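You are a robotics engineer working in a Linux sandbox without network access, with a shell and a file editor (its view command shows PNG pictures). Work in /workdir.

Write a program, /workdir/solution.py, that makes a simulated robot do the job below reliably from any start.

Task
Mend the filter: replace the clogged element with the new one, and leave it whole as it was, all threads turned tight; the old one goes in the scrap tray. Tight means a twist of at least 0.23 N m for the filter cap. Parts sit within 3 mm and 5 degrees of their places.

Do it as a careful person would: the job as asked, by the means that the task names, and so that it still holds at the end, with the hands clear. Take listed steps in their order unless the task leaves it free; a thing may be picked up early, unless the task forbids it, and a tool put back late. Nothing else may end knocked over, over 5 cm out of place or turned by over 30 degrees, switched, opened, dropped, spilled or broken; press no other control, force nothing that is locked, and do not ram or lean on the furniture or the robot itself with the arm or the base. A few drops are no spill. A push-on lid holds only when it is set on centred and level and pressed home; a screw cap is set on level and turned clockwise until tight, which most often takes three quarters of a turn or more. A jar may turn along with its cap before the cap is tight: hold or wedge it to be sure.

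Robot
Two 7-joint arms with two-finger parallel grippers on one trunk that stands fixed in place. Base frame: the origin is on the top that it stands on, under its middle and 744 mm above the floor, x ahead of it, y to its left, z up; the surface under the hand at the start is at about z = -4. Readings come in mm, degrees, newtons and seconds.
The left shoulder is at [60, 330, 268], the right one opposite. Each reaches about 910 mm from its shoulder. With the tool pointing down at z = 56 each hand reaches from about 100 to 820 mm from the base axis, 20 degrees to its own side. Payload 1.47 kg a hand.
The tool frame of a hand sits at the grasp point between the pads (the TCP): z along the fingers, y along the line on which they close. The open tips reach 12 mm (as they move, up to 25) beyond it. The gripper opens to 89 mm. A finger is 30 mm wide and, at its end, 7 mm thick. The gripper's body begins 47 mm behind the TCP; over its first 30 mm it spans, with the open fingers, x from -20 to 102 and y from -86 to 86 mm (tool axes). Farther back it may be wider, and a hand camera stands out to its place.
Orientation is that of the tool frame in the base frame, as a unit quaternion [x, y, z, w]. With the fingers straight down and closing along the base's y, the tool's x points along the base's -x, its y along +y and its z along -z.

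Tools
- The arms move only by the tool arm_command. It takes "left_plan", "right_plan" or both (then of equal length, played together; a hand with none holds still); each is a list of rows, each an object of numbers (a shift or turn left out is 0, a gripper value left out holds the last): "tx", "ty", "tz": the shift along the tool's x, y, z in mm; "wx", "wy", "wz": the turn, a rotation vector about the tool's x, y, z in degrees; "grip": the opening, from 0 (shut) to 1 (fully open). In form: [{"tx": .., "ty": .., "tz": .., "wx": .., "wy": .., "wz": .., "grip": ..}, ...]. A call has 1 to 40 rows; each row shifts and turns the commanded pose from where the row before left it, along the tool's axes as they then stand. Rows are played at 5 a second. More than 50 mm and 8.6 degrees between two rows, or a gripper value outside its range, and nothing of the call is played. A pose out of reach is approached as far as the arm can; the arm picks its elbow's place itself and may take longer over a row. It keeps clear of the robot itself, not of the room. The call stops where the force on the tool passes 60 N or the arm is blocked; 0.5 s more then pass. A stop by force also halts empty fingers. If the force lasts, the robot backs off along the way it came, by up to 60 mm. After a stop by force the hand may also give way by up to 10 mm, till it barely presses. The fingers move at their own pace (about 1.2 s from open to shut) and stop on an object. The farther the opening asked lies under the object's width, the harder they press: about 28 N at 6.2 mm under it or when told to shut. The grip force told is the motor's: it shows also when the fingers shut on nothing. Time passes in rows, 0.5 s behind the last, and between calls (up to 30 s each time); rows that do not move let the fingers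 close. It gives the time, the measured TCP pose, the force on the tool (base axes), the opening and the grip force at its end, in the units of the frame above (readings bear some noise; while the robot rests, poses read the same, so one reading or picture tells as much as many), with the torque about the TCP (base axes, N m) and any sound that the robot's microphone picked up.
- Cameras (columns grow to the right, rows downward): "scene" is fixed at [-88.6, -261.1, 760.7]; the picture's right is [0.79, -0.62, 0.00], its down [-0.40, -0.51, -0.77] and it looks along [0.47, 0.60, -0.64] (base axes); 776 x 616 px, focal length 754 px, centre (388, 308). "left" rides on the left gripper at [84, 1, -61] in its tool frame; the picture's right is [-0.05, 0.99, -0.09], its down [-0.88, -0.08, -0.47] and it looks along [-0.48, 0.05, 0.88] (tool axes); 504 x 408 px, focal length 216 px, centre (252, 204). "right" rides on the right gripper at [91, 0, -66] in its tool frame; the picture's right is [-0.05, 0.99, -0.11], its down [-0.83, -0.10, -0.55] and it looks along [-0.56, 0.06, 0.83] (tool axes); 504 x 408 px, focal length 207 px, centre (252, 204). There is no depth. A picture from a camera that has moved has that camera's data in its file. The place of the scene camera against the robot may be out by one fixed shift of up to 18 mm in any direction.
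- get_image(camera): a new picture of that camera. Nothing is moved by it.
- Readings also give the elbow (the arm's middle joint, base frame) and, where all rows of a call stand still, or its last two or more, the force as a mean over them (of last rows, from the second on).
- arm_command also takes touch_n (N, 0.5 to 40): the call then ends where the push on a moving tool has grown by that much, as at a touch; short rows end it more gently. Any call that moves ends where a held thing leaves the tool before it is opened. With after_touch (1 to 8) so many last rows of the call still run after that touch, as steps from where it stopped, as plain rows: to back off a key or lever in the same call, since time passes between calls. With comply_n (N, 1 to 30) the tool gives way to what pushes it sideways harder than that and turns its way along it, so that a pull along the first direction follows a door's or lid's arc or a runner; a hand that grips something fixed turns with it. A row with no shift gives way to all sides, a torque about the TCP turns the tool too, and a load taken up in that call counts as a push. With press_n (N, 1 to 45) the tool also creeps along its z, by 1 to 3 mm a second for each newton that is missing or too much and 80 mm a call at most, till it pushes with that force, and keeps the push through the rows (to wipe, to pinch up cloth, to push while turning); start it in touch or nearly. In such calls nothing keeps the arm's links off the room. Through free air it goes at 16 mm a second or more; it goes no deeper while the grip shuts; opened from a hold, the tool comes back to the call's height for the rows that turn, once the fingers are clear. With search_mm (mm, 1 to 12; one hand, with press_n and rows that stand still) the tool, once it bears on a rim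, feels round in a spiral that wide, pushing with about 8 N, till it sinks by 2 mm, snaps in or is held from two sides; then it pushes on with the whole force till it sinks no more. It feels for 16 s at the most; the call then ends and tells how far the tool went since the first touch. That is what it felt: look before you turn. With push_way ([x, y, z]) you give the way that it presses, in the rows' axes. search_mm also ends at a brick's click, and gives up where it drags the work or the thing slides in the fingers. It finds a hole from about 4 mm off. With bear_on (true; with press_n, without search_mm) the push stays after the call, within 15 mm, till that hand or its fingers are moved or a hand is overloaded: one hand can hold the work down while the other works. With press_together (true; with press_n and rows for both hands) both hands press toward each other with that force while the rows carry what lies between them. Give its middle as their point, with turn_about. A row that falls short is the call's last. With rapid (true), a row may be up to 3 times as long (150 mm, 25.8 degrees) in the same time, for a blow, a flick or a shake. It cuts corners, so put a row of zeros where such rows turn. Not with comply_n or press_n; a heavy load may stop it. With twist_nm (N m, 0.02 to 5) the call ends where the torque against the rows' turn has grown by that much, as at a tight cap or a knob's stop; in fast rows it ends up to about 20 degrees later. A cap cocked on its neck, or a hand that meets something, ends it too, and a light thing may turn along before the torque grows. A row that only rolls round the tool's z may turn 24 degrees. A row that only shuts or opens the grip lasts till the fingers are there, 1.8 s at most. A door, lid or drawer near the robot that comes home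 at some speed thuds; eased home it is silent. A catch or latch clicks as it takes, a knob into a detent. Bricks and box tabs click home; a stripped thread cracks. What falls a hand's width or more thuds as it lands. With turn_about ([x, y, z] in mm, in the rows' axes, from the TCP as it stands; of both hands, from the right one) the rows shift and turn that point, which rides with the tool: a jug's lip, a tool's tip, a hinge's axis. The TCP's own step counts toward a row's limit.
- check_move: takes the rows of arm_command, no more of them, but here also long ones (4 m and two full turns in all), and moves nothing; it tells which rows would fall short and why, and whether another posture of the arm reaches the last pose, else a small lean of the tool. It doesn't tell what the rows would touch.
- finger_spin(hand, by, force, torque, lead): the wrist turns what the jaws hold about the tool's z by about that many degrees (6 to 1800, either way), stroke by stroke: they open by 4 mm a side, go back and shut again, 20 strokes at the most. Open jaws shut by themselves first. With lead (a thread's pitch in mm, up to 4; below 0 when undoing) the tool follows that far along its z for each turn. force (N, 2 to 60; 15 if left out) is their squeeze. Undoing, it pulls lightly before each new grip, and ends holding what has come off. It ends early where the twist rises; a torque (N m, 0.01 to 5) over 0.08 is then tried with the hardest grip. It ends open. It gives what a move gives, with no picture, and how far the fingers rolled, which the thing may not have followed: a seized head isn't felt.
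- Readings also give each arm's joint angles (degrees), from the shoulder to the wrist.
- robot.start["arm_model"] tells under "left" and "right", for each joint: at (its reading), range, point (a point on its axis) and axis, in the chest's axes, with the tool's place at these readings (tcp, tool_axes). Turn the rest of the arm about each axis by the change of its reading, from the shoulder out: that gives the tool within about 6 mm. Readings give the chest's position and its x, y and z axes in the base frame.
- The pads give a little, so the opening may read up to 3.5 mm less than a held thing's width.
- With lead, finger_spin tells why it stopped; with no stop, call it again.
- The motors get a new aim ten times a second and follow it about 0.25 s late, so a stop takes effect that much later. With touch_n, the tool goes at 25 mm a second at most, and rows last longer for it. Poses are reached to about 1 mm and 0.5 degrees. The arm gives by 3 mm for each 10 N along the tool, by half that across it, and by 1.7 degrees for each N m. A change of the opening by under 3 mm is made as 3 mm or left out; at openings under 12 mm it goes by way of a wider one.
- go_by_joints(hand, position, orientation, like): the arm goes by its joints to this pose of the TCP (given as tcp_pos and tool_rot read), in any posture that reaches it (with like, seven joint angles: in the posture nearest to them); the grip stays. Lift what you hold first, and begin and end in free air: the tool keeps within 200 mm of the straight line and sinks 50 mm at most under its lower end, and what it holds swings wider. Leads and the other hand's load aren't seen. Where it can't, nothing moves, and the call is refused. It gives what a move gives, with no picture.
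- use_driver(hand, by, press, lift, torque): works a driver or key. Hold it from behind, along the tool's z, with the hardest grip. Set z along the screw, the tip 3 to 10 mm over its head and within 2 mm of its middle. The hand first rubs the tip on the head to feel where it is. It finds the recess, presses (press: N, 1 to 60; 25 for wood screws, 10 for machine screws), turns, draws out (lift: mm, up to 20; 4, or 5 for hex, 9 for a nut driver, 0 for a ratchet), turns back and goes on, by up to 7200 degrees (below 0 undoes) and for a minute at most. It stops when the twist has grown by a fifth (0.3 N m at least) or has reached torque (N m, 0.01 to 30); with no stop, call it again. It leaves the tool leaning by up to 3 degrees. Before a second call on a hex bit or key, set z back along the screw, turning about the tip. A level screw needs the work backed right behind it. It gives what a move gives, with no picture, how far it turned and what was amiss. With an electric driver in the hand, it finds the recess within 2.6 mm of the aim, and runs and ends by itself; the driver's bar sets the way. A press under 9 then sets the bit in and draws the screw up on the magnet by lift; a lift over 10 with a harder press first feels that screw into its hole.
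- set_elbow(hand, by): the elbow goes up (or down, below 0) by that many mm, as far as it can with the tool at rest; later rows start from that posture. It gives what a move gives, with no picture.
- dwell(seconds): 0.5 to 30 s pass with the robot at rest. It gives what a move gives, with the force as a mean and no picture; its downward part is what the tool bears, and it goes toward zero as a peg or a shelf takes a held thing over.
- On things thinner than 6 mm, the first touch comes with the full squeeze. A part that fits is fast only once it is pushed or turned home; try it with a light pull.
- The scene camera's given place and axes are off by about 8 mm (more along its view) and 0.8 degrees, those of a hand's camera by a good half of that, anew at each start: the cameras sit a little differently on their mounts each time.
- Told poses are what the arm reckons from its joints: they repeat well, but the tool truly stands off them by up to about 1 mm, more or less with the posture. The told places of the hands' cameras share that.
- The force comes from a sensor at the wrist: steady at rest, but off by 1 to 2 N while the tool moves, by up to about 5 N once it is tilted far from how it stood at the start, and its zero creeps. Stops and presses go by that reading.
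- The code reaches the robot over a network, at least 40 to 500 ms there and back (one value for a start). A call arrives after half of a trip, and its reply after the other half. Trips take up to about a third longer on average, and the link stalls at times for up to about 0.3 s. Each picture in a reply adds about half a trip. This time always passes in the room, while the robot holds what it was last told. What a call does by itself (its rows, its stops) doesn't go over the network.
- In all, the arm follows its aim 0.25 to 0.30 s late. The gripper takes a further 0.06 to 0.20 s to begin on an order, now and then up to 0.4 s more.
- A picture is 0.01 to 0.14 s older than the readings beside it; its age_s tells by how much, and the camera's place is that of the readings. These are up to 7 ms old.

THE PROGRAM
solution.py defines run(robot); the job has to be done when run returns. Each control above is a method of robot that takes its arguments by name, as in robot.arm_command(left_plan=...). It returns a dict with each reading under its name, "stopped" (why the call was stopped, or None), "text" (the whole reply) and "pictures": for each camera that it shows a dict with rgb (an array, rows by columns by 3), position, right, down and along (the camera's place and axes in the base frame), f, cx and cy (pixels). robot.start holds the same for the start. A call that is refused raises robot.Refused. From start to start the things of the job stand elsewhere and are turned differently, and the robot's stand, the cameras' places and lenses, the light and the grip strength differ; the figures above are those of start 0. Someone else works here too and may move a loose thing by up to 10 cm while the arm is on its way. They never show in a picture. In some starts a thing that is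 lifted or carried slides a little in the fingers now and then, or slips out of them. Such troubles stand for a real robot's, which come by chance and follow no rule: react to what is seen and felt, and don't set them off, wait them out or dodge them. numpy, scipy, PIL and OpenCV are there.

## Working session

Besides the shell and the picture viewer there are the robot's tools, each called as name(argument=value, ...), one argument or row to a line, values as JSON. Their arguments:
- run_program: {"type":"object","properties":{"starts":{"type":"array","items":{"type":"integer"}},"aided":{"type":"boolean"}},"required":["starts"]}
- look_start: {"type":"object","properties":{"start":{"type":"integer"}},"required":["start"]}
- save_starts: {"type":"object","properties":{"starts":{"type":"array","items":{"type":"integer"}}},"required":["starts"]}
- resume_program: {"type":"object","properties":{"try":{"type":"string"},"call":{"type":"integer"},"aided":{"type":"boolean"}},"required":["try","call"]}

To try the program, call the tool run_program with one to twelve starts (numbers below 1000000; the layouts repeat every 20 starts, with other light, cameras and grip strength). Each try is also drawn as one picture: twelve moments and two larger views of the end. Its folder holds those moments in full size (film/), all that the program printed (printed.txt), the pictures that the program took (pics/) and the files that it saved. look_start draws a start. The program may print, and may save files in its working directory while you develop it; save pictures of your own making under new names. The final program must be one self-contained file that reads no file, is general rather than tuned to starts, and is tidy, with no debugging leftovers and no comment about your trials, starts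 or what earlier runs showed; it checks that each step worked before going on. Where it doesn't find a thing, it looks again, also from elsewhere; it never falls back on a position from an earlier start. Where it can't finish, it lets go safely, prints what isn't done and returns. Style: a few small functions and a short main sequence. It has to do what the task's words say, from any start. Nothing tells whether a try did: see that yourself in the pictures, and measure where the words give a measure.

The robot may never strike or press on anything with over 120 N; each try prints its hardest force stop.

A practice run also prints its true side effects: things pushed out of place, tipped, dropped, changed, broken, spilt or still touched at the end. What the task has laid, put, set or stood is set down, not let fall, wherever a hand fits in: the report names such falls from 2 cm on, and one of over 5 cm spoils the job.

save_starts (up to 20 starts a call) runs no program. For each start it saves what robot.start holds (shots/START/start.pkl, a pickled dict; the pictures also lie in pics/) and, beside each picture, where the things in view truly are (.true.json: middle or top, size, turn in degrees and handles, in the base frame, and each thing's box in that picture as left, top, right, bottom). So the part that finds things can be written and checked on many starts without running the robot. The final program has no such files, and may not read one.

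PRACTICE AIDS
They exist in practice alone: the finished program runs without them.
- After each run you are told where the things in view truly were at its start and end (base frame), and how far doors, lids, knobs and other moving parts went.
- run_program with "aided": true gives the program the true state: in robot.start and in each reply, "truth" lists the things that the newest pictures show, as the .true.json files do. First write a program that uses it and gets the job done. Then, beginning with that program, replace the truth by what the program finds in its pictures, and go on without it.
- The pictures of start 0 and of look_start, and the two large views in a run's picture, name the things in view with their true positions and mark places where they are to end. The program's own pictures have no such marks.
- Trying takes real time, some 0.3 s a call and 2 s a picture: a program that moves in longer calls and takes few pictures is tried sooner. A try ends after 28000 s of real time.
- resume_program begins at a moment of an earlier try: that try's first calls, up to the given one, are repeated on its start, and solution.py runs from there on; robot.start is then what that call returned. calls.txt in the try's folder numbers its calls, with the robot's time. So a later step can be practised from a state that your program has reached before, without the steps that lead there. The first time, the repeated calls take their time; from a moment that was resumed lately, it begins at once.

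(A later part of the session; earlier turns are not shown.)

View /workdir/pics/t.png

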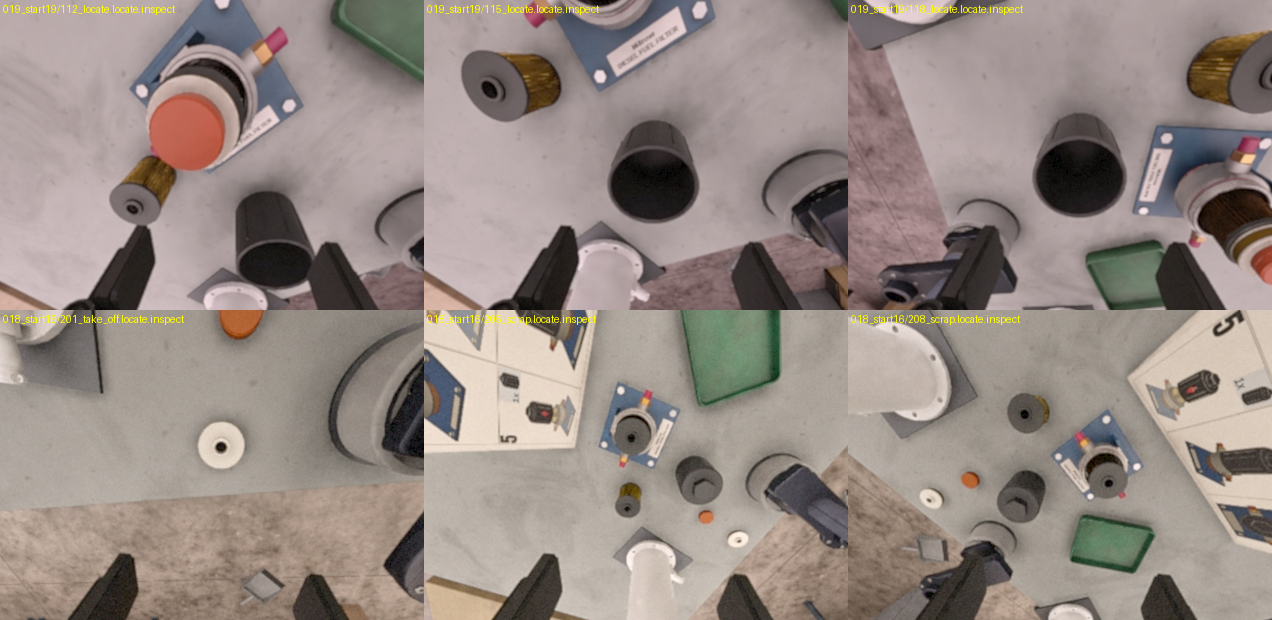

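```bash
cd /workdir && wc -l src/*.py && cat src/10_head.py src/20_parts.py src/40_see.py
```

```text
  107 src/10_head.py
  104 src/20_parts.py
  237 src/40_see.py
  144 src/45_bench.py
   88 src/50_arm.py
   91 src/60_move.py
  103 src/70_find.py
  180 src/80_handle.py
  162 src/90_run.py
 1216 total
"""Replace the element of a diesel fuel filter with the right arm and its hand camera.

Units are mm, degrees, N and N m in the base frame. A hand pose is (x, y, z, yaw, lean): yaw is the
heading of the camera's side of the hand, lean its tilt from the vertical about the closing line.
"""
from contextlib import suppress
from copy import copy
from dataclasses import dataclass, replace
from itertools import product

import cv2
import numpy as np
from scipy.spatial.transform import Rotation

UP = np.array([0.0, 0.0, 1.0])
OPEN = 89.0                                 # widest opening of the gripper
YAWS = np.arange(-135.0, 136.0, 15.0)       # what the wrist allows, counted from the arm's own heading
LEANS = (0.0, -15.0, 15.0, -25.0, 30.0, 45.0, 65.0)
RANDOM = np.random.default_rng(0)


class Mishap(Exception):
    """Something didn't go as planned."""


# ---------------------------------------------------------------- geometry

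def wrap(angle, period=360.0):
    return (angle + period / 2) % period - period / 2


def length(v):
    return np.linalg.norm(v, axis=-1)


def apart(a, b):
    """Distance as seen from above."""
    return length((a - b)[..., :2])


def unit(v):
    return v / (length(v)[..., None] + 1e-9)


def dot(a, b):
    return np.sum(a * b, axis=-1, keepdims=True)


def angle_between(a, b):
    return np.degrees(np.arccos(np.clip(dot(a, b)[..., 0], -1, 1)))


def heading(v):
    return np.degrees(np.arctan2(v[..., 1], v[..., 0]))


def compass(angle):
    """Level unit vectors with the given headings."""
    a = np.radians(angle)
    return np.stack([np.cos(a), np.sin(a), np.zeros_like(a)], axis=-1)


def attitude(yaw, lean=0.0):
    return Rotation.from_euler("ZXY", np.stack(np.broadcast_arrays(yaw, 180.0, lean), axis=-1), degrees=True)


def aim(point, yaw, lean, offset):
    """The hand pose that brings the offset, given in tool axes, onto the point."""
    return np.r_[point - attitude(yaw, lean).apply(offset), yaw, lean]


def raised(pose, by):
    return pose + np.array([0, 0, by, 0, 0])


def stages(poses, step, turn):
    """The straight way through the poses, cut into steps of at most so many mm and degrees."""
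    counts = [max(1, length(d[:3]) / step, length(d[3:]) / turn) for d in np.diff(poses, axis=0)]
    return np.vstack([np.linspace(a, b, int(np.ceil(n)) + 1)[1:] for a, b, n in zip(poses, poses[1:], counts)])


def tip_reach(opening):
    """How far the finger tips stand beyond the TCP; they swing on links of 55 mm."""
    return np.sqrt(55.0 ** 2 - (opening / 2 - 9.0) ** 2) - 30.0


def box_corners(spans):
    """Per span (half width in x, from y, to y, from z, to z) the corners of that box and of its mirror image."""
    return np.array([list(product((-half, half), (sign * y0, sign * y1), (z0, z1)))
                     for half, y0, y1, z0, z1 in spans for sign in (-1, 1)])


def gripper_boxes(opening):
    """Boxes round the fingers, their links and the gripper's body, in tool axes."""
    side, tip = opening / 2, tip_reach(opening)
    return box_corners([(16, side - 1, side + 8, tip - 20, tip + 1), (17, side - 1, side + 17, tip - 55, tip - 15),
                        (20, side - 3, side + 30, tip - 70, tip - 48), (22, 0, side + 42, -90, tip - 62),
                        (38, 0, 62, -110, -52)])


def hand_points(opening):
    """Points on the gripper, the camera and the wrist, in tool axes."""
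    camera = list(product((70, 104), (-48, 0, 48), (-47,)))
    wrist = box_corners([(45, 0, 45, -170, -250)])
    return np.vstack([*gripper_boxes(opening), camera, *wrist])


# ---------------------------------------------------------------- the filter's parts

@dataclass(frozen=True)
class Shape:
    """A round part at the filter's nominal size; heights count from its foot."""
    radius: float
    body: float             # height without the boss or hex head
    height: float
    seat: float = 0.0       # height of its foot over the table when it is set on the filter
    pinch: tuple = ()       # height at which the fingers take it, and its width there
    colour: str = ""
    rims: tuple = ()        # (radius, height) of the corners of its profile
    rings: tuple = ()       # (radius, height) of further edges on its foot, side or top
    slack: float = 3.0      # how far its seat and its width may be off


HOUSING = Shape(36.0, 72.0, 72.0)
ELEMENT = Shape(26.5, 72.0, 76.8, seat=42.6, pinch=(56.0, 53.0), colour="dark",
                rims=((26.8, 0.0), (26.8, 71.4)), rings=((6.7, 77.0), (9.5, 76.5), (7.5, 0.4)))
STRAINER = Shape(24.0, 12.0, 16.8, seat=114.6, pinch=(6.0, 47.0), colour="cream",
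                 rims=((24.0, 10.2), (24.0, 11.8)), rings=((23.5, 1.6), (6.6, 17.0)))
STRAINER_FROM_BELOW = replace(STRAINER, rims=((24.0, 0.2), (24.0, 1.8)), rings=((23.5, 10.4), (10.5, 0.7), (6.5, 5.9)))
RETAINER = Shape(18.0, 13.0, 13.0, seat=126.6, pinch=(6.5, 35.5), colour="red",
                 rims=((17.8, 0.4), (17.7, 11.9)), rings=((11.3, 0.0),))
CAP = Shape(40.0, 86.3, 98.4, seat=72.0, pinch=(93.0, 38.5), colour="dark",
            rims=((38.8, -0.3), (39.0, 78.3), (32.0, 86.3)), slack=5.0)
FITTINGS = (76.0, 55.0)     # how far out and how high the housing's hose fittings reach
PITCH = 3.0                 # of the cap's thread
THREAD = 10.0               # how far the cap sinks along it
TIGHT = 0.48                # the twist with which it is closed; it needs 0.23


@dataclass(eq=False)
class Part:
    """A part and where it is believed to be: the middle of its body, and its axis from foot to top."""
    name: str
    shape: Shape
    middle: np.ndarray = None
    axis: np.ndarray = None
    scale: float = 1.0
    fell: bool = False      # it slipped out of the fingers and hasn't been taken up since

    @property
    def radius(self):
        return self.shape.radius * self.scale

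    @property
    def half(self):
        return self.shape.body * self.scale / 2

    @property
    def pinch(self):
        """Where the fingers take it: a fallen element by its middle, a cap that lies head down by its skirt."""
        if self.shape is ELEMENT and self.tilt > 45:
            return ELEMENT.body / 2, 2 * ELEMENT.radius
        return (20.0, 78.0) if self.shape is CAP and self.tilt > 110 else self.shape.pinch

    @property
    def width(self):
        return self.pinch[1] * self.scale

    @property
    def tilt(self):
        return angle_between(self.axis, UP)

    @property
    def drop(self):
        """How far its lowest point lies under its middle."""
        return self.half * abs(self.axis[2]) + self.radius * length(self.axis[:2])

    def pitch(self, yaw):
        """Its tilt toward a heading."""
        return np.degrees(np.arctan2(self.axis @ compass(yaw), self.axis[2]))

    def point(self, height):
        """The point of its axis at a nominal height."""
        return self.middle + self.axis * (height * self.scale - self.half)

    def surface(self, margin=0.0):
        """Points on its side."""
        u = unit(np.cross(self.axis, [0.8, 0.0, 0.6]))
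        ring = compass(np.arange(0.0, 360.0, 20.0)) @ [u, np.cross(self.axis, u), self.axis]
        heights = np.linspace(0, self.shape.body, 4)[:, None, None]
        return (self.point(heights) + ring * (self.radius + margin)).reshape(-1, 3)

    def at(self, middle, axis=UP, scale=None):
        return Part(self.name, self.shape, middle, axis, scale or self.scale)

    def move_to(self, other):
        self.middle, self.axis, self.scale = other.middle, other.axis, other.scale


@dataclass
class Hold:
    """How a part sits in the fingers."""
    part: Part
    middle: np.ndarray      # in tool axes
    upright: float          # the hand's lean at which the part stands upright
    exact: bool = False     # known well enough to fit the part

    def placed(self, tcp, rot):
        return self.part.at(tcp + rot.apply(self.middle), (rot * attitude(0, self.upright).inv()).apply(UP))


# ---------------------------------------------------------------- seeing

@dataclass
class Camera:
    """The hand camera's told place and axes on the tool, their error (shift, turn) and the table's colour to it."""
    place: np.ndarray
    axes: np.ndarray
    error: np.ndarray
    table: np.ndarray = None


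class View:
    """A picture of the hand camera, with colours relative to the table's."""

    def __init__(self, picture, camera, opening):
        self.camera = camera
        if camera.table is None:
            camera.table = np.median(picture["rgb"][40:240, 100:400], axis=(0, 1)).astype(np.float32)
        self.focal, self.centre = picture["f"], np.array([picture["cx"], picture["cy"]]) - 0.5
        self.told_eye = np.array(picture["position"], float)
        self.told_axes = np.array([picture["right"], picture["down"], picture["along"]], float)
        self.rot = Rotation.from_matrix(self.told_axes.T @ camera.axes)
        self.tcp = self.told_eye - self.rot.apply(camera.place)
        self.rgb = (cv2.GaussianBlur(picture["rgb"].astype(np.float32), (0, 0), 0.7) + 4) / (camera.table + 4)
        self.clear = np.ones(self.rgb.shape[:2], np.float32)
        self.cover(self.tcp + self.rot.apply(box) for box in gripper_boxes(opening))
        r, g, b = cv2.split(self.rgb)
        amber = np.clip(np.log(np.minimum(r, g) / b) - 0.15, 0, 0.5)
        cool = np.clip(np.maximum(g, b) / r - 1.12, 0, 0.3)
        self.colours = {"dark": -np.log(np.maximum(b + 2.5 * cool, 0.4)) / 0.35,
                        "red": np.log(r / np.maximum(g, 2 * g - b)) / 0.35,
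                        "cream": np.log(np.maximum(np.minimum(g, r), 3 * amber)) / 0.12}

    @property
    def eye(self):
        return self.told_eye + self.rot.apply(self.camera.error[:3])

    def project(self, points):
        axes = Rotation.from_rotvec(self.camera.error[3:], degrees=True).as_matrix() @ self.told_axes
        local = (points - self.eye) @ axes.T
        return self.centre + self.focal * local[..., :2] / np.maximum(local[..., 2:], 1.0)

    def cover(self, bodies):
        """Mark what these bodies, each given by points, hide."""
        self.clear = self.clear.copy()
        for points in bodies:
            ahead = points[(points - self.eye) @ self.told_axes[2] > 10]
            if len(ahead):
                cv2.fillConvexPoly(self.clear, cv2.convexHull(self.project(ahead).round().astype(np.int32)), 0)
        return self


def sample(image, pixels):
    """The image's values at fractional pixels; zero outside it."""
    flat = pixels.reshape(-1, 2).astype(np.float32)
    padded = np.resize(flat, (len(flat) // 1000 + 1, 1000, 2))
    values = cv2.remap(image, padded, None, cv2.INTER_LINEAR)
    return values.reshape(-1, *image.shape[2:])[:len(flat)].reshape(pixels.shape[:-1] + image.shape[2:])


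def edges(part, eye):
    """Points on a part's edges, the edge's direction there, and its kind: 1 outline, 0 inner, -1 unseen."""
    sight = (eye - part.point(0)) / part.scale
    level = sight @ part.axis
    out = sight - level * part.axis
    u = unit(out)
    v = np.cross(part.axis, u)
    angle = np.radians(np.arange(-177.0, 180.0, 6.0))
    radial = np.outer(np.cos(angle), u) + np.outer(np.sin(angle), v)
    shape = STRAINER_FROM_BELOW if part.shape is STRAINER and level < STRAINER.body / 2 else part.shape
    rims, rings = shape.rims, shape.rings
    profile = ((0, rims[0][1]), *rims, (0, rims[-1][1]))
    facing = [(h1 - h0) * (radial @ out - r0) > (r1 - r0) * (level - h0) for (r0, h0), (r1, h1) in zip(profile, profile[1:])]
    kinds = [np.where(below != above, 1, -1) for below, above in zip(facing, facing[1:])]
    for radius, height in rings:
        face = facing[1 if radius > 0.9 * shape.radius else 0 if height < shape.body / 2 else -1]
        peeping = length(radial * radius * (shape.body - level) + out * (height - shape.body)) > shape.radius * (height - level)
        kinds.append(np.where(face | peeping & (height > shape.body), 0, -1))
    points = [part.point(height) + radial * radius * part.scale for radius, height in rims + rings]
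    ways = [np.cross(part.axis, radial)] * len(points)
    heights = np.arange(6.0, part.shape.body - 12, 4.0)[:, None]
    limb = np.arccos(min(1.0, part.shape.radius / (length(out) + 1e-6)))
    for side in (-limb, limb):
        points.append(part.point(heights) + part.radius * (np.cos(side) * u + np.sin(side) * v))
        ways.append(np.tile(part.axis, (len(heights), 1)))
        kinds.append(np.full(len(heights), 1 if limb > 0.3 else -1))
    return np.vstack(points), np.vstack(ways), np.hstack(kinds)


def across(view, points, ways):
    """Pixels of edge points, and the directions across the edge in the picture."""
    pixels = view.project(points)
    along = unit(view.project(points + 0.1 * ways) - pixels)
    return pixels, along[..., ::-1] * [1, -1]


def edge_offsets(view, part, reach):
    """Per edge point: the normal, how far along it the picture shows an edge, how plainly, and a weight."""
    points, ways, kinds = edges(part, view.eye)
    pixels, normals = across(view, points, ways)
    normals *= np.where(dot(normals, pixels - view.project(part.middle)) < 0, -1, 1)
    steps = np.arange(-reach - 1, reach + 1.01, 0.5)
    lines = pixels[:, None] + steps[:, None] * normals[:, None]
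    rgb, colour = sample(view.rgb, lines), sample(view.colours[part.shape.colour], lines)
    slope = length(rgb[:, 2:] - rgb[:, :-2])
    if part.shape.colour != "cream":
        slope[(kinds[:, None] == 1) & (colour[:, 2:] > colour[:, :-2])] = 0
    before, here, after = slope[:, :-2], slope[:, 1:-1], slope[:, 2:]
    peaks = np.where((here >= before) & (here > after), here, 0)
    best = np.arange(len(pixels)), np.argmax(peaks * np.exp(-(steps[2:-2] / reach) ** 2), axis=1)
    offsets = steps[2:-2][best[1]] + 0.25 * np.clip((after - before)[best] / ((2 * here - before - after)[best] + 1e-6), -1, 1)
    seen = (kinds >= 0) & (sample(view.clear, pixels) > 0.99)
    plainness = peaks[best] / (0.02 + 0.065 * rgb.mean(axis=(1, 2)))
    return normals, offsets, np.clip(plainness - 0.25, 0, 1), seen * np.where(kinds == 1, 1.0, 0.5)


def all_offsets(views, part, reach):
    return [np.concatenate(column) for column in zip(*(edge_offsets(view, part, reach) for view in views))]


def fit(views, model, spread, reaches=(5, 4, 3, 2, 2, 2)):
    """The parameters, near zero within their spread, for which the model's edges lie on the pictures' edges."""
    spread = np.array(spread, float)
    x = np.zeros(len(spread))

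    def pixels(x):
        part = model(x * spread)
        return np.vstack([view.project(edges(part, view.eye)[0]) for view in views])

    for reach in reaches:
        moved = [pixels(x + step) for step in 1e-3 * np.eye(len(x))]
        now = pixels(x)
        normals, offsets, plainness, weights = all_offsets(views, model(x * spread), reach)
        slopes = np.hstack([dot(other - now, normals) for other in moved]) / 1e-3
        step = np.zeros(len(x))
        for _ in range(5):
            w = weights * plainness / (1 + ((offsets - slopes @ step) / (0.25 * reach)) ** 2)
            step = np.linalg.solve(slopes.T * w @ slopes + np.eye(len(x)), slopes.T @ (w * offsets) - x)
        x += step
    return model(x * spread)


def refine(views, part, loose=True):
    """The part's pose fitted to the pictures; only a loose part may rise and tilt."""
    spread = [8, 8, 8, 0.2, 0.2, 0.2] if loose else [8, 8, 0, 0, 0, 0]
    return fit(views, lambda x: part.at(part.middle + x[:3], unit(part.axis + x[3:])), spread)


def support(views, part):
    """The weight of the part's edges that the pictures confirm, and of all that they should show."""
    _, offsets, plainness, weights = all_offsets(views, part, 3)
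    return np.sum(weights * plainness * np.exp(-(offsets / 1.3) ** 2)), weights.sum()


def agreement(views, part):
    confirmed, expected = support(views, part)
    return confirmed / max(expected, 30)


def merit(views, part):
    confirmed, expected = support(views, part)
    return confirmed - 0.35 * expected


def best_fit(views, guesses):
    """Of the poses fitted from these guesses, the one that the pictures speak for most."""
    return max((refine(views, guess) for guess in guesses), key=lambda part: merit(views, part))


def outline_contrast(view, part, middles, axes):
    """For many poses at once, at points round the outline: how much more of the part's colour is inside."""
    ray = unit(middles - view.eye)
    u = unit(np.cross(ray, view.told_axes[0]))
    angle = np.radians(np.arange(15.0, 360.0, 30.0))[:, None]
    outward = np.cos(angle) * u[:, None] + np.sin(angle) * np.cross(ray, u)[:, None]
    upward = dot(outward, axes[:, None])
    rim = np.sign(upward) * part.half * axes[:, None] + part.radius * unit(outward - upward * axes[:, None])
    rim = np.concatenate([rim, 0.51 * (rim + np.roll(rim, 1, axis=1))], axis=1)
    outward = np.concatenate([outward, unit(outward + np.roll(outward, 1, axis=1))], axis=1)
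    margin = outward * (0.12 * part.radius + length(middles - view.eye)[:, None, None] / view.focal)
    colour = view.colours[part.shape.colour]
    inner, core, outer = (view.project(middles[:, None] + r) for r in (rim - margin, 0.6 * rim, rim + margin))
    contrast = np.minimum(sample(colour, inner), sample(colour, core)) - np.maximum(sample(colour, outer), -0.3)
    return np.clip(contrast, -0.3, 1), (sample(view.clear, inner) > 0.99) & (sample(view.clear, outer) > 0.99)


def likeness(views, part, middles, axes):
    """From 0 to 1: how well the pictures show the part in each of these poses."""
    contrast, seen = np.concatenate([outline_contrast(view, part, middles, axes) for view in views], axis=2)
    return np.sum(contrast * seen, axis=1) / np.maximum(seen.sum(axis=1), 18 * min(len(views), 2))


def best_match(views, part, middles, axes, loose=True):
    """The likeliest of these poses, improved by random trials; a loose part may also rise and tilt."""
    votes = sum(sample(view.clear * np.clip(cv2.dilate(view.colours[part.shape.colour], disc(7)) - 0.5, -0.5, 1),
                       view.project(middles)) for view in views)
    seen = sum(sample(view.clear, view.project(middles)) for view in views)
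    coloured = np.argsort(-votes / (seen + 0.2))[:8000]
    middles, axes = middles[coloured], np.broadcast_to(axes, middles.shape)[coloured]
    for spread in (0.3, 0.2, 0.12, 0.07, 0.04, 0):
        best = np.argsort(-likeness(views, part, middles, axes))[:30]
        middles, axes = np.tile(middles[best], (30, 1)), np.tile(axes[best], (30, 1))
        noise = RANDOM.normal(0, spread, (2, len(middles) - len(best), 3))
        middles[len(best):] += noise[0] * part.radius * [0.6, 0.6, 0.6 * loose]
        axes[len(best):] = unit(axes[len(best):] + noise[1] * loose)
    return part.at(middles[0], axes[0])


def amberness(views, part):
    """How much redder than blue an element's paper is: about 0.3 when it is new, and 0.05 when clogged."""
    def facing_side(view):
        sight = view.eye - part.middle
        return part.point(np.arange(40.0, 64.0)[:, None]) + part.radius * unit(sight - part.axis * (sight @ part.axis))
    return max(np.mean(sample(view.rgb, view.project(facing_side(view))) @ [1, 0, -1]) for view in views)


def disc(size):
    return cv2.getStructuringElement(cv2.MORPH_ELLIPSE, (size, size))


def bare_table(view):
    """Mask of the large plain areas that have the table's colour."""
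    logs = np.log(cv2.GaussianBlur(view.rgb, (0, 0), 1.2))
    grey = logs.mean(axis=2)
    tint = length(logs - grey[..., None])
    plain = (abs(grey + 0.05 - np.median(grey[:240])) < 0.3) & (tint < 0.1) & (cv2.morphologyEx(grey, cv2.MORPH_GRADIENT, disc(5)) < 0.12)
    plain = cv2.morphologyEx((plain * view.clear).astype(np.uint8), cv2.MORPH_CLOSE, disc(3))
    _, labels, stats, _ = cv2.connectedComponentsWithStats(cv2.erode(plain, disc(15)))
    large = (stats[labels, cv2.CC_STAT_AREA] > 3000) & (labels > 0)
    return cv2.dilate(large.astype(np.float32), disc(19))


def green(view):
    r, g, b = cv2.split(view.rgb)
    return view.clear * ((g > 1.17 * r) & (g > 1.08 * b))
```

```bash
cd /workdir && cat src/45_bench.py src/50_arm.py src/60_move.py
```

```text
# ---------------------------------------------------------------- the bench

CELL = 5.0
CELLS = np.dstack(np.meshgrid(np.arange(-100.0, 1000.0, CELL), np.arange(-650.0, 650.0, CELL), [0.0]))
TRAY = np.array([163.0, 128.0, 24.0])       # its nominal size
TRAY_FLOOR = 4.0
TALL = 300.0                                # the height assumed for things that aren't known
LOOSE = 120.0                               # more than the height of any loose part
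ROBOT_FEET = (length(CELLS) < 60) | (length(CELLS - [60, 330, 0]) < 85) | (length(CELLS - [60, -330, 0]) < 85)


def cell_of(points):
    """Columns and rows of the map."""
    return np.clip((points - CELLS[0, 0])[..., :2] / CELL, 0, np.subtract(CELLS.shape[1::-1], 1)).round().astype(np.int32)


def distance_to(mask):
    return CELL * cv2.distanceTransform((~mask).astype(np.uint8), cv2.DIST_L2, 5).clip(0, 1000)


def tray_depth(points, middle, turn):
    """How far inside the tray's rim these points lie."""
    local = (points - middle) @ compass([turn, turn + 90]).T
    return np.min(TRAY[:2] / 2 - abs(local), axis=-1)


class Bench:
    """What is known of the table and the things on it."""

    def __init__(self):
        self.top = 0.0                      # the table's height
        self.bare = np.zeros(CELLS.shape[:2], bool)
        self.bulky = ~self.bare             # large things, and what wasn't seen
        self.tray = np.zeros(3), 0.0        # the middle of its floor, and its heading
        self.closed = None                  # the height of the cap's head at the start
        self.shaken = False                 # a mishap may have undone the step before
        self.snags = []                     # hand poses that met something unforeseen
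        self.housing, self.cap = Part("housing", HOUSING), Part("cap", CAP)
        self.retainer, self.strainer = Part("retainer", RETAINER), Part("strainer", STRAINER)
        self.old, self.new = Part("clogged element", ELEMENT), Part("new element", ELEMENT)

    def others(self, part=None):
        """The parts that aren't in the hand, without the given one."""
        parts = self.housing, self.cap, self.retainer, self.strainer, self.old, self.new
        return [other for other in parts if other.middle is not None and other is not part]

    def seated(self, part):
        return part.at(self.housing.point(part.shape.seat + part.shape.body / 2), UP, self.housing.scale)

    def buried(self, part, middles):
        """True where the part can't be, since it would lie within the filter, below its own place."""
        lowest = self.seated(part).middle[2] - part.shape.slack - THREAD * (part.shape is CAP)
        return (apart(middles, self.housing.middle) < self.housing.radius + 5) & (middles[..., 2] < lowest)

    def set_filter(self, cap):
        """Take the closed filter's place and size from its cap."""
        self.cap.move_to(cap)
        self.new.scale = cap.scale
        self.housing.move_to(cap.at(np.r_[cap.middle[:2], self.top + cap.scale * HOUSING.body / 2]))
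        for part in (self.old, self.strainer, self.retainer):
            part.move_to(self.seated(part))

    def chart(self, views):
        """Map the table, the tray and what else stands about."""
        self.update_bare(views)
        if not self.find_tray(views):
            raise Mishap("the scrap tray isn't in sight")
        low = self.bare | (tray_depth(CELLS, *self.tray) > -15)
        self.bulky = ROBOT_FEET | (~low & (distance_to(distance_to(low) > 95) < 135))

    def update_bare(self, views):
        """Renew the map of free table as far as these pictures show it."""
        cells, shown, bare = CELLS + UP * self.top, False, False
        for view in views:
            pixels, near = view.project(cells), apart(cells, view.eye) < 1.7 * view.eye[2]
            beside_parts = copy(view).cover(part.surface(4) for part in self.others()).clear
            shown |= near & (sample(beside_parts, pixels) > 0.99)
            bare |= near & (sample(bare_table(view), pixels) > 0.5)
        self.bare = ~ROBOT_FEET & (bare | self.bare & ~shown)

    def find_tray(self, views):
        votes = sum(sample(2 * green(view) - view.clear, view.project(CELLS + UP * (self.top + TRAY[2] / 2)))
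                    for view in views)
        patch, turns = CELLS[:45, :45], np.arange(0.0, 180.0, 4.0)
        floors = [(tray_depth(patch, patch[22, 22], turn) > 0).astype(np.float32) for turn in turns]
        votes = cv2.GaussianBlur(np.clip(votes, -0.5, 1), (0, 0), 1.5)
        scores = np.array([cv2.filter2D(votes, -1, floor / floor.sum()) for floor in floors])
        turn, row, column = np.unravel_index(scores.argmax(), scores.shape)
        if scores.max() > 0.2:
            self.tray = CELLS[row, column] + UP * (self.top + TRAY_FLOOR), turns[turn]
        return scores.max() > 0.2

    def heights(self, without=None):
        """Map of the heights over the table; a part is left out together with those that it is stacked on."""
        heights = np.where(self.bulky, TALL, TRAY[2] * (abs(tray_depth(CELLS, *self.tray) - 2) < 5))
        for part in self.others():
            if part is self.housing:
                heights = np.maximum(heights, FITTINGS[1] * (apart(CELLS, part.middle) < FITTINGS[0] * part.scale))
            if without is None or apart(part.middle, without.middle) > 8:
                points = np.vstack([part.surface(), part.point(part.shape.height)])
                outline = cv2.fillConvexPoly(np.zeros_like(heights), cv2.convexHull(cell_of(points)), 1.0)
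                heights = np.maximum(heights, outline * (points[:, 2].max() - self.top))
        return heights

    def clearance(self, without=None):
        """A function that tells how far points of the tool are, at each hand pose, from things as high as they."""
        heights = self.heights(without)
        room = np.array([distance_to(heights > level) for level in np.arange(1, TALL + 10, 10)])

        def measure(poses, points):
            points = poses[:, None, :3] + np.einsum("nij,kj->nki", attitude(*poses.T[3:]).as_matrix(), points)
            level = np.clip((points[..., 2] - self.top - 8) // 10, 0, len(room) - 1).astype(int)
            column, row = np.moveaxis(cell_of(points), -1, 0)
            return room[level, row, column]
        return measure

    def free_places(self, margin):
        """Points of the table ahead of the shoulders with this much free table round them."""
        taken = ~self.bare | (self.heights() > 0) | (tray_depth(CELLS, *self.tray) > 0)
        free = (distance_to(taken) > margin) & (CELLS[..., 0] > 130)
        return CELLS[::4, ::4][free[::4, ::4]] + UP * self.top

    def screened(self, views, part):
        """The views without what stands before the part."""
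        def before(points, view):
            level = (points - part.middle) * [1, 1, 0]
            return points[(points[:, 2] > part.middle[2] - part.drop + 4) & (length(level) > part.radius + 4)
                          & (level @ (view.eye - part.middle) > 0)]
        return [copy(view).cover(before(other.surface(2), view) for other in self.others(part)) for view in views]

    def search(self, views, part):
        """Where the part is likeliest: standing or lying on the table, or somewhere on the filter."""
        spots = CELLS[~self.bulky] + UP * self.top
        for other in self.others(part):
            if other.shape.colour == part.shape.colour and other.radius >= part.radius:
                spots = spots[apart(spots, other.middle) > other.radius + 10]
        column = spots[apart(spots, self.housing.middle) < 50]
        groups = [(spots, axis) for axis in (UP, *compass([0, 45, 90, 135]))]
        groups.append((np.vstack([column + UP * z for z in np.arange(5, 150, 6)]), UP))
        poses = np.vstack([np.c_[feet + UP * part.at(None, axis).drop, np.tile(axis, (len(feet), 1))] for feet, axis in groups])
        poses = poses[~self.buried(part, poses[:, :3])]
        return best_match(views, part, poses[:, :3], poses[:, 3:])


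# ---------------------------------------------------------------- the arm

class Arm:
    """The right arm, its camera and its latest readings."""

    def __init__(self, robot):
        self.robot, self.hold = robot, None
        self.shoulder = np.add(robot.start["chest position"], robot.start["arm_model"]["right"]["point"][0])
        self.read(robot.start)
        picture, to_tool = robot.start["pictures"]["right"], self.rot.inv()
        self.camera = Camera(to_tool.apply(picture["position"] - self.pos),
                             to_tool.apply([picture["right"], picture["down"], picture["along"]]), np.zeros(6))

    def azimuth(self, point):
        return heading(np.asarray(point)[..., :3] - self.shoulder)

    def read(self, reply):
        self.pos = np.array(reply["right_tcp_pos"], float)
        self.rot = Rotation.from_quat(reply["right_tool_rot"])
        self.time, self.opening, self.twist = reply["t"], reply["right_gripper_width"], reply["right_wrist_torque"][2]
        joints = reply["right_joint angles"]
        self.awkward = abs(joints[2]) > 40 or abs(joints[4]) > 120 or joints[5] < 5
        wound = self.azimuth(self.pos) - joints[4] - joints[6]
        self.yaw = wound + wrap(heading(self.rot.apply([0, 1, 0])) + 90 - wound)
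        self.lean = np.degrees(np.arcsin(self.rot.apply([1, 0, 0])[2]))
        self.pose = np.r_[self.pos, self.yaw, self.lean]

    def rows(self, poses, step=40.0, turn=8.0):
        """Rows that lead from here through the poses."""
        rows, pos, rot = [], self.pos, self.rot
        for pose in stages([self.pose, *poses], step, turn):
            to_tool, rot = rot.inv(), attitude(*pose[3:])
            row = np.r_[to_tool.apply(pose[:3] - pos), (to_tool * rot).as_rotvec(degrees=True)]
            rows.append(dict(zip(("tx", "ty", "tz", "wx", "wy", "wz"), row.tolist())))
            pos = pose[:3]
        return rows

    def play(self, rows, **guard):
        """Play rows; true if they ended at the touch or twist that was asked for."""
        for first in range(0, len(rows), 40):
            reply = self.robot.arm_command(right_plan=rows[first:first + 40], **guard)
            self.read(reply)
            if reply["stopped"]:
                if "asked" not in reply["stopped"] and "search_mm" not in guard:
                    raise Mishap(reply["stopped"])
                return True
        return False

    def go(self, *poses, step=40.0, turn=8.0, **guard):
        touched = self.play(self.rows(poses, step, turn) + [{}], **guard)
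        if not touched and length(self.pose - poses[-1]) > 8:
            raise Mishap("the arm fell short")
        return touched

    def unwind(self, pose):
        """Go by the joints to a pose with the hand upright, and with the elbow over the line from the shoulder."""
        like = [self.azimuth(pose), -15, 0, 110, 0, 85, self.azimuth(pose) - pose[3]]
        self.read(self.robot.go_by_joints(hand="right", position=pose[:3].tolist(), like=[float(a) for a in like],
                                          orientation=attitude(pose[3]).as_quat().tolist()))

    def reaches(self, poses):
        return "every row is in reach" in self.robot.check_move(right_plan=self.rows(poses, 120.0, 30.0))["text"]

    def rise(self, by, step=10.0, **guard):
        return self.go(raised(self.pose, by), step=step, **guard)

    def roll(self, by, step=20.0, lead=0.0, **guard):
        count = max(1, int(np.ceil(abs(by) / step)))
        return self.play([{"wz": float(by / count), "tz": float(lead * by / 360 / count)}] * count, **guard)

    def grip(self, opening):
        self.play([{"grip": float(min(opening / OPEN, 1))}])

    def grips(self, part):
        """Shut the fingers; true if they stop at the part's width."""
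        self.grip(0)
        return abs(self.opening - part.width) < part.shape.slack

    def take(self, part):
        """Note that the part is in the fingers now."""
        middle = self.rot.inv().apply(part.middle - self.pos) * [1, 0, 1]
        self.hold = Hold(part, middle, wrap(self.lean + part.pitch(self.yaw)), exact=part.tilt < 1)
        part.middle = None

    def look(self):
        return View(self.robot.get_image(camera="right")["pictures"]["right"], self.camera, self.opening)


# ---------------------------------------------------------------- finding a way

UPPER_ARM, FOREARM, WRIST, HAND = 298.0, 351.0, 76.0, 247.0
CRANK = np.radians(12.7)                    # of the forearm
HOME = np.array([310.0, -20.0, 350.0])


def strain(arm, poses):
    """Per hand pose: a cost for stretching or cramping the arm, for winding the wrist and for leaning the hand."""
    rot = attitude(*poses.T[3:])
    tool = rot.apply(UP)
    flange = poses[:, :3] - HAND * tool - arm.shoulder
    hinge = level = compass(heading(flange) + 90)
    for _ in range(2):
        wrist = flange + WRIST * unit(np.cross(hinge, tool))
        span = length(wrist)
        bend = np.arccos(np.clip((span ** 2 + FOREARM ** 2 - UPPER_ARM ** 2) / (2 * FOREARM * span), -1, 1))
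        dip = (bend + CRANK - np.arcsin(wrist[:, 2] / span))[:, None]
        forearm = compass(heading(wrist)) * np.cos(dip) - UP * np.sin(dip)
        hinge = unit(np.cross(forearm, tool))
    roll, spin = angle_between(hinge, level), angle_between(hinge, rot.apply([0, -1, 0]))
    stretch = length(wrist + UP * np.maximum(220 - poses[:, 2:3], 0))
    return (np.maximum(stretch - 590, 0) / 10 + (200 / span) ** 2 + (20 / (angle_between(forearm, tool) + 5)) ** 2
            + (roll / 130) ** 4 + (spin / 150) ** 4 + spin / 500 + abs(poses[:, 4]) / 25)


def effort(arm, bench, poses, opening=OPEN, without=None):
    """Per hand pose: the arm's strain and the nearness of other things."""
    poses = np.array(poses)
    nearness = np.clip(1 - bench.clearance(without)(poses, hand_points(opening)) / 30, 0, 1)
    snags = sum(20 * np.exp(-(length(poses - snag) / 35) ** 2) for snag in bench.snags)
    return strain(arm, poses) + 2 * np.sum(nearness ** 3, axis=1) + snags


def route(arm, bench, goal, clearance=None):
    """Poses that lead up, and at the lowest clear height to the goal or to above it."""
    points, clearance = hand_points(arm.opening), clearance or bench.clearance()
    if arm.hold:
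        points = np.vstack([points, arm.hold.placed(0, Rotation.identity()).surface()])
    lowest = bench.top + LOOSE - min(attitude(0, lean).apply(points)[:, 2].min() for lean in (arm.lean, goal[4]))
    for z in np.arange(lowest, 450, 10):
        way = [raised(pose, max(z - pose[2], 0)) for pose in (arm.pose, goal)]
        if clearance(raised(stages(way, 15, 8), -6), points).min() > 15:
            break
    return way


def plans(arm, bench, poses, costs, gap):
    """Ways to a few cheap poses that differ from each other; low ways come first."""
    poses, penalty, clearance, found = np.array(poses), 0.0, bench.clearance(), {}
    for _ in poses[:16]:
        best = np.argmin(np.add(costs, penalty))
        found[best] = [*route(arm, bench, raised(poses[best], gap), clearance), poses[best]]
        penalty += 60 / (1 + length((poses - poses[best]) * [1, 1, 1, 3, 3]))
    return [found[i] for i in sorted(found, key=lambda i: costs[i] + found[i][1][2] / 80)]


def recentre(arm, bench, yaw=0.0):
    """Bring the arm into an easy posture, high over the table."""
    home = np.r_[HOME, arm.azimuth(HOME) + yaw, 0]
    arm.play(arm.rows(route(arm, bench, home), step=25))
    arm.unwind(home)


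def approach(arm, bench, poses, costs, gap=25.0):
    """Go to above the cheapest pose in reach, and return that pose."""
    for awkward in (arm.awkward and not arm.hold, True):
        if awkward:
            recentre(arm, bench)
        for up, over, pose in plans(arm, bench, poses, costs, gap):
            if arm.reaches([up, over, pose]):
                if up[2] > arm.pos[2]:
                    arm.go(up, step=8 if arm.hold else 30)
                arm.go(over, step=25 if arm.hold else 40)
                return pose
    raise Mishap("there is no pose in reach")


def feel(arm, bench, point):
    """The height of the surface near a point, by a touch with shut fingers."""
    poses = [aim(point + 20 * UP, arm.azimuth(point) + yaw, 0, UP * tip_reach(0)) for yaw in YAWS]
    pose = approach(arm, bench, poses, effort(arm, bench, poses), gap=0)
    arm.grip(0)
    if arm.go(pose, step=5, touch_n=5) or not arm.rise(-55, step=1.5, touch_n=4):
        raise Mishap("a surface isn't where it seemed to be")
    height = arm.pos[2] - tip_reach(0)
    arm.rise(30)
    arm.grip(OPEN)
    return height
```

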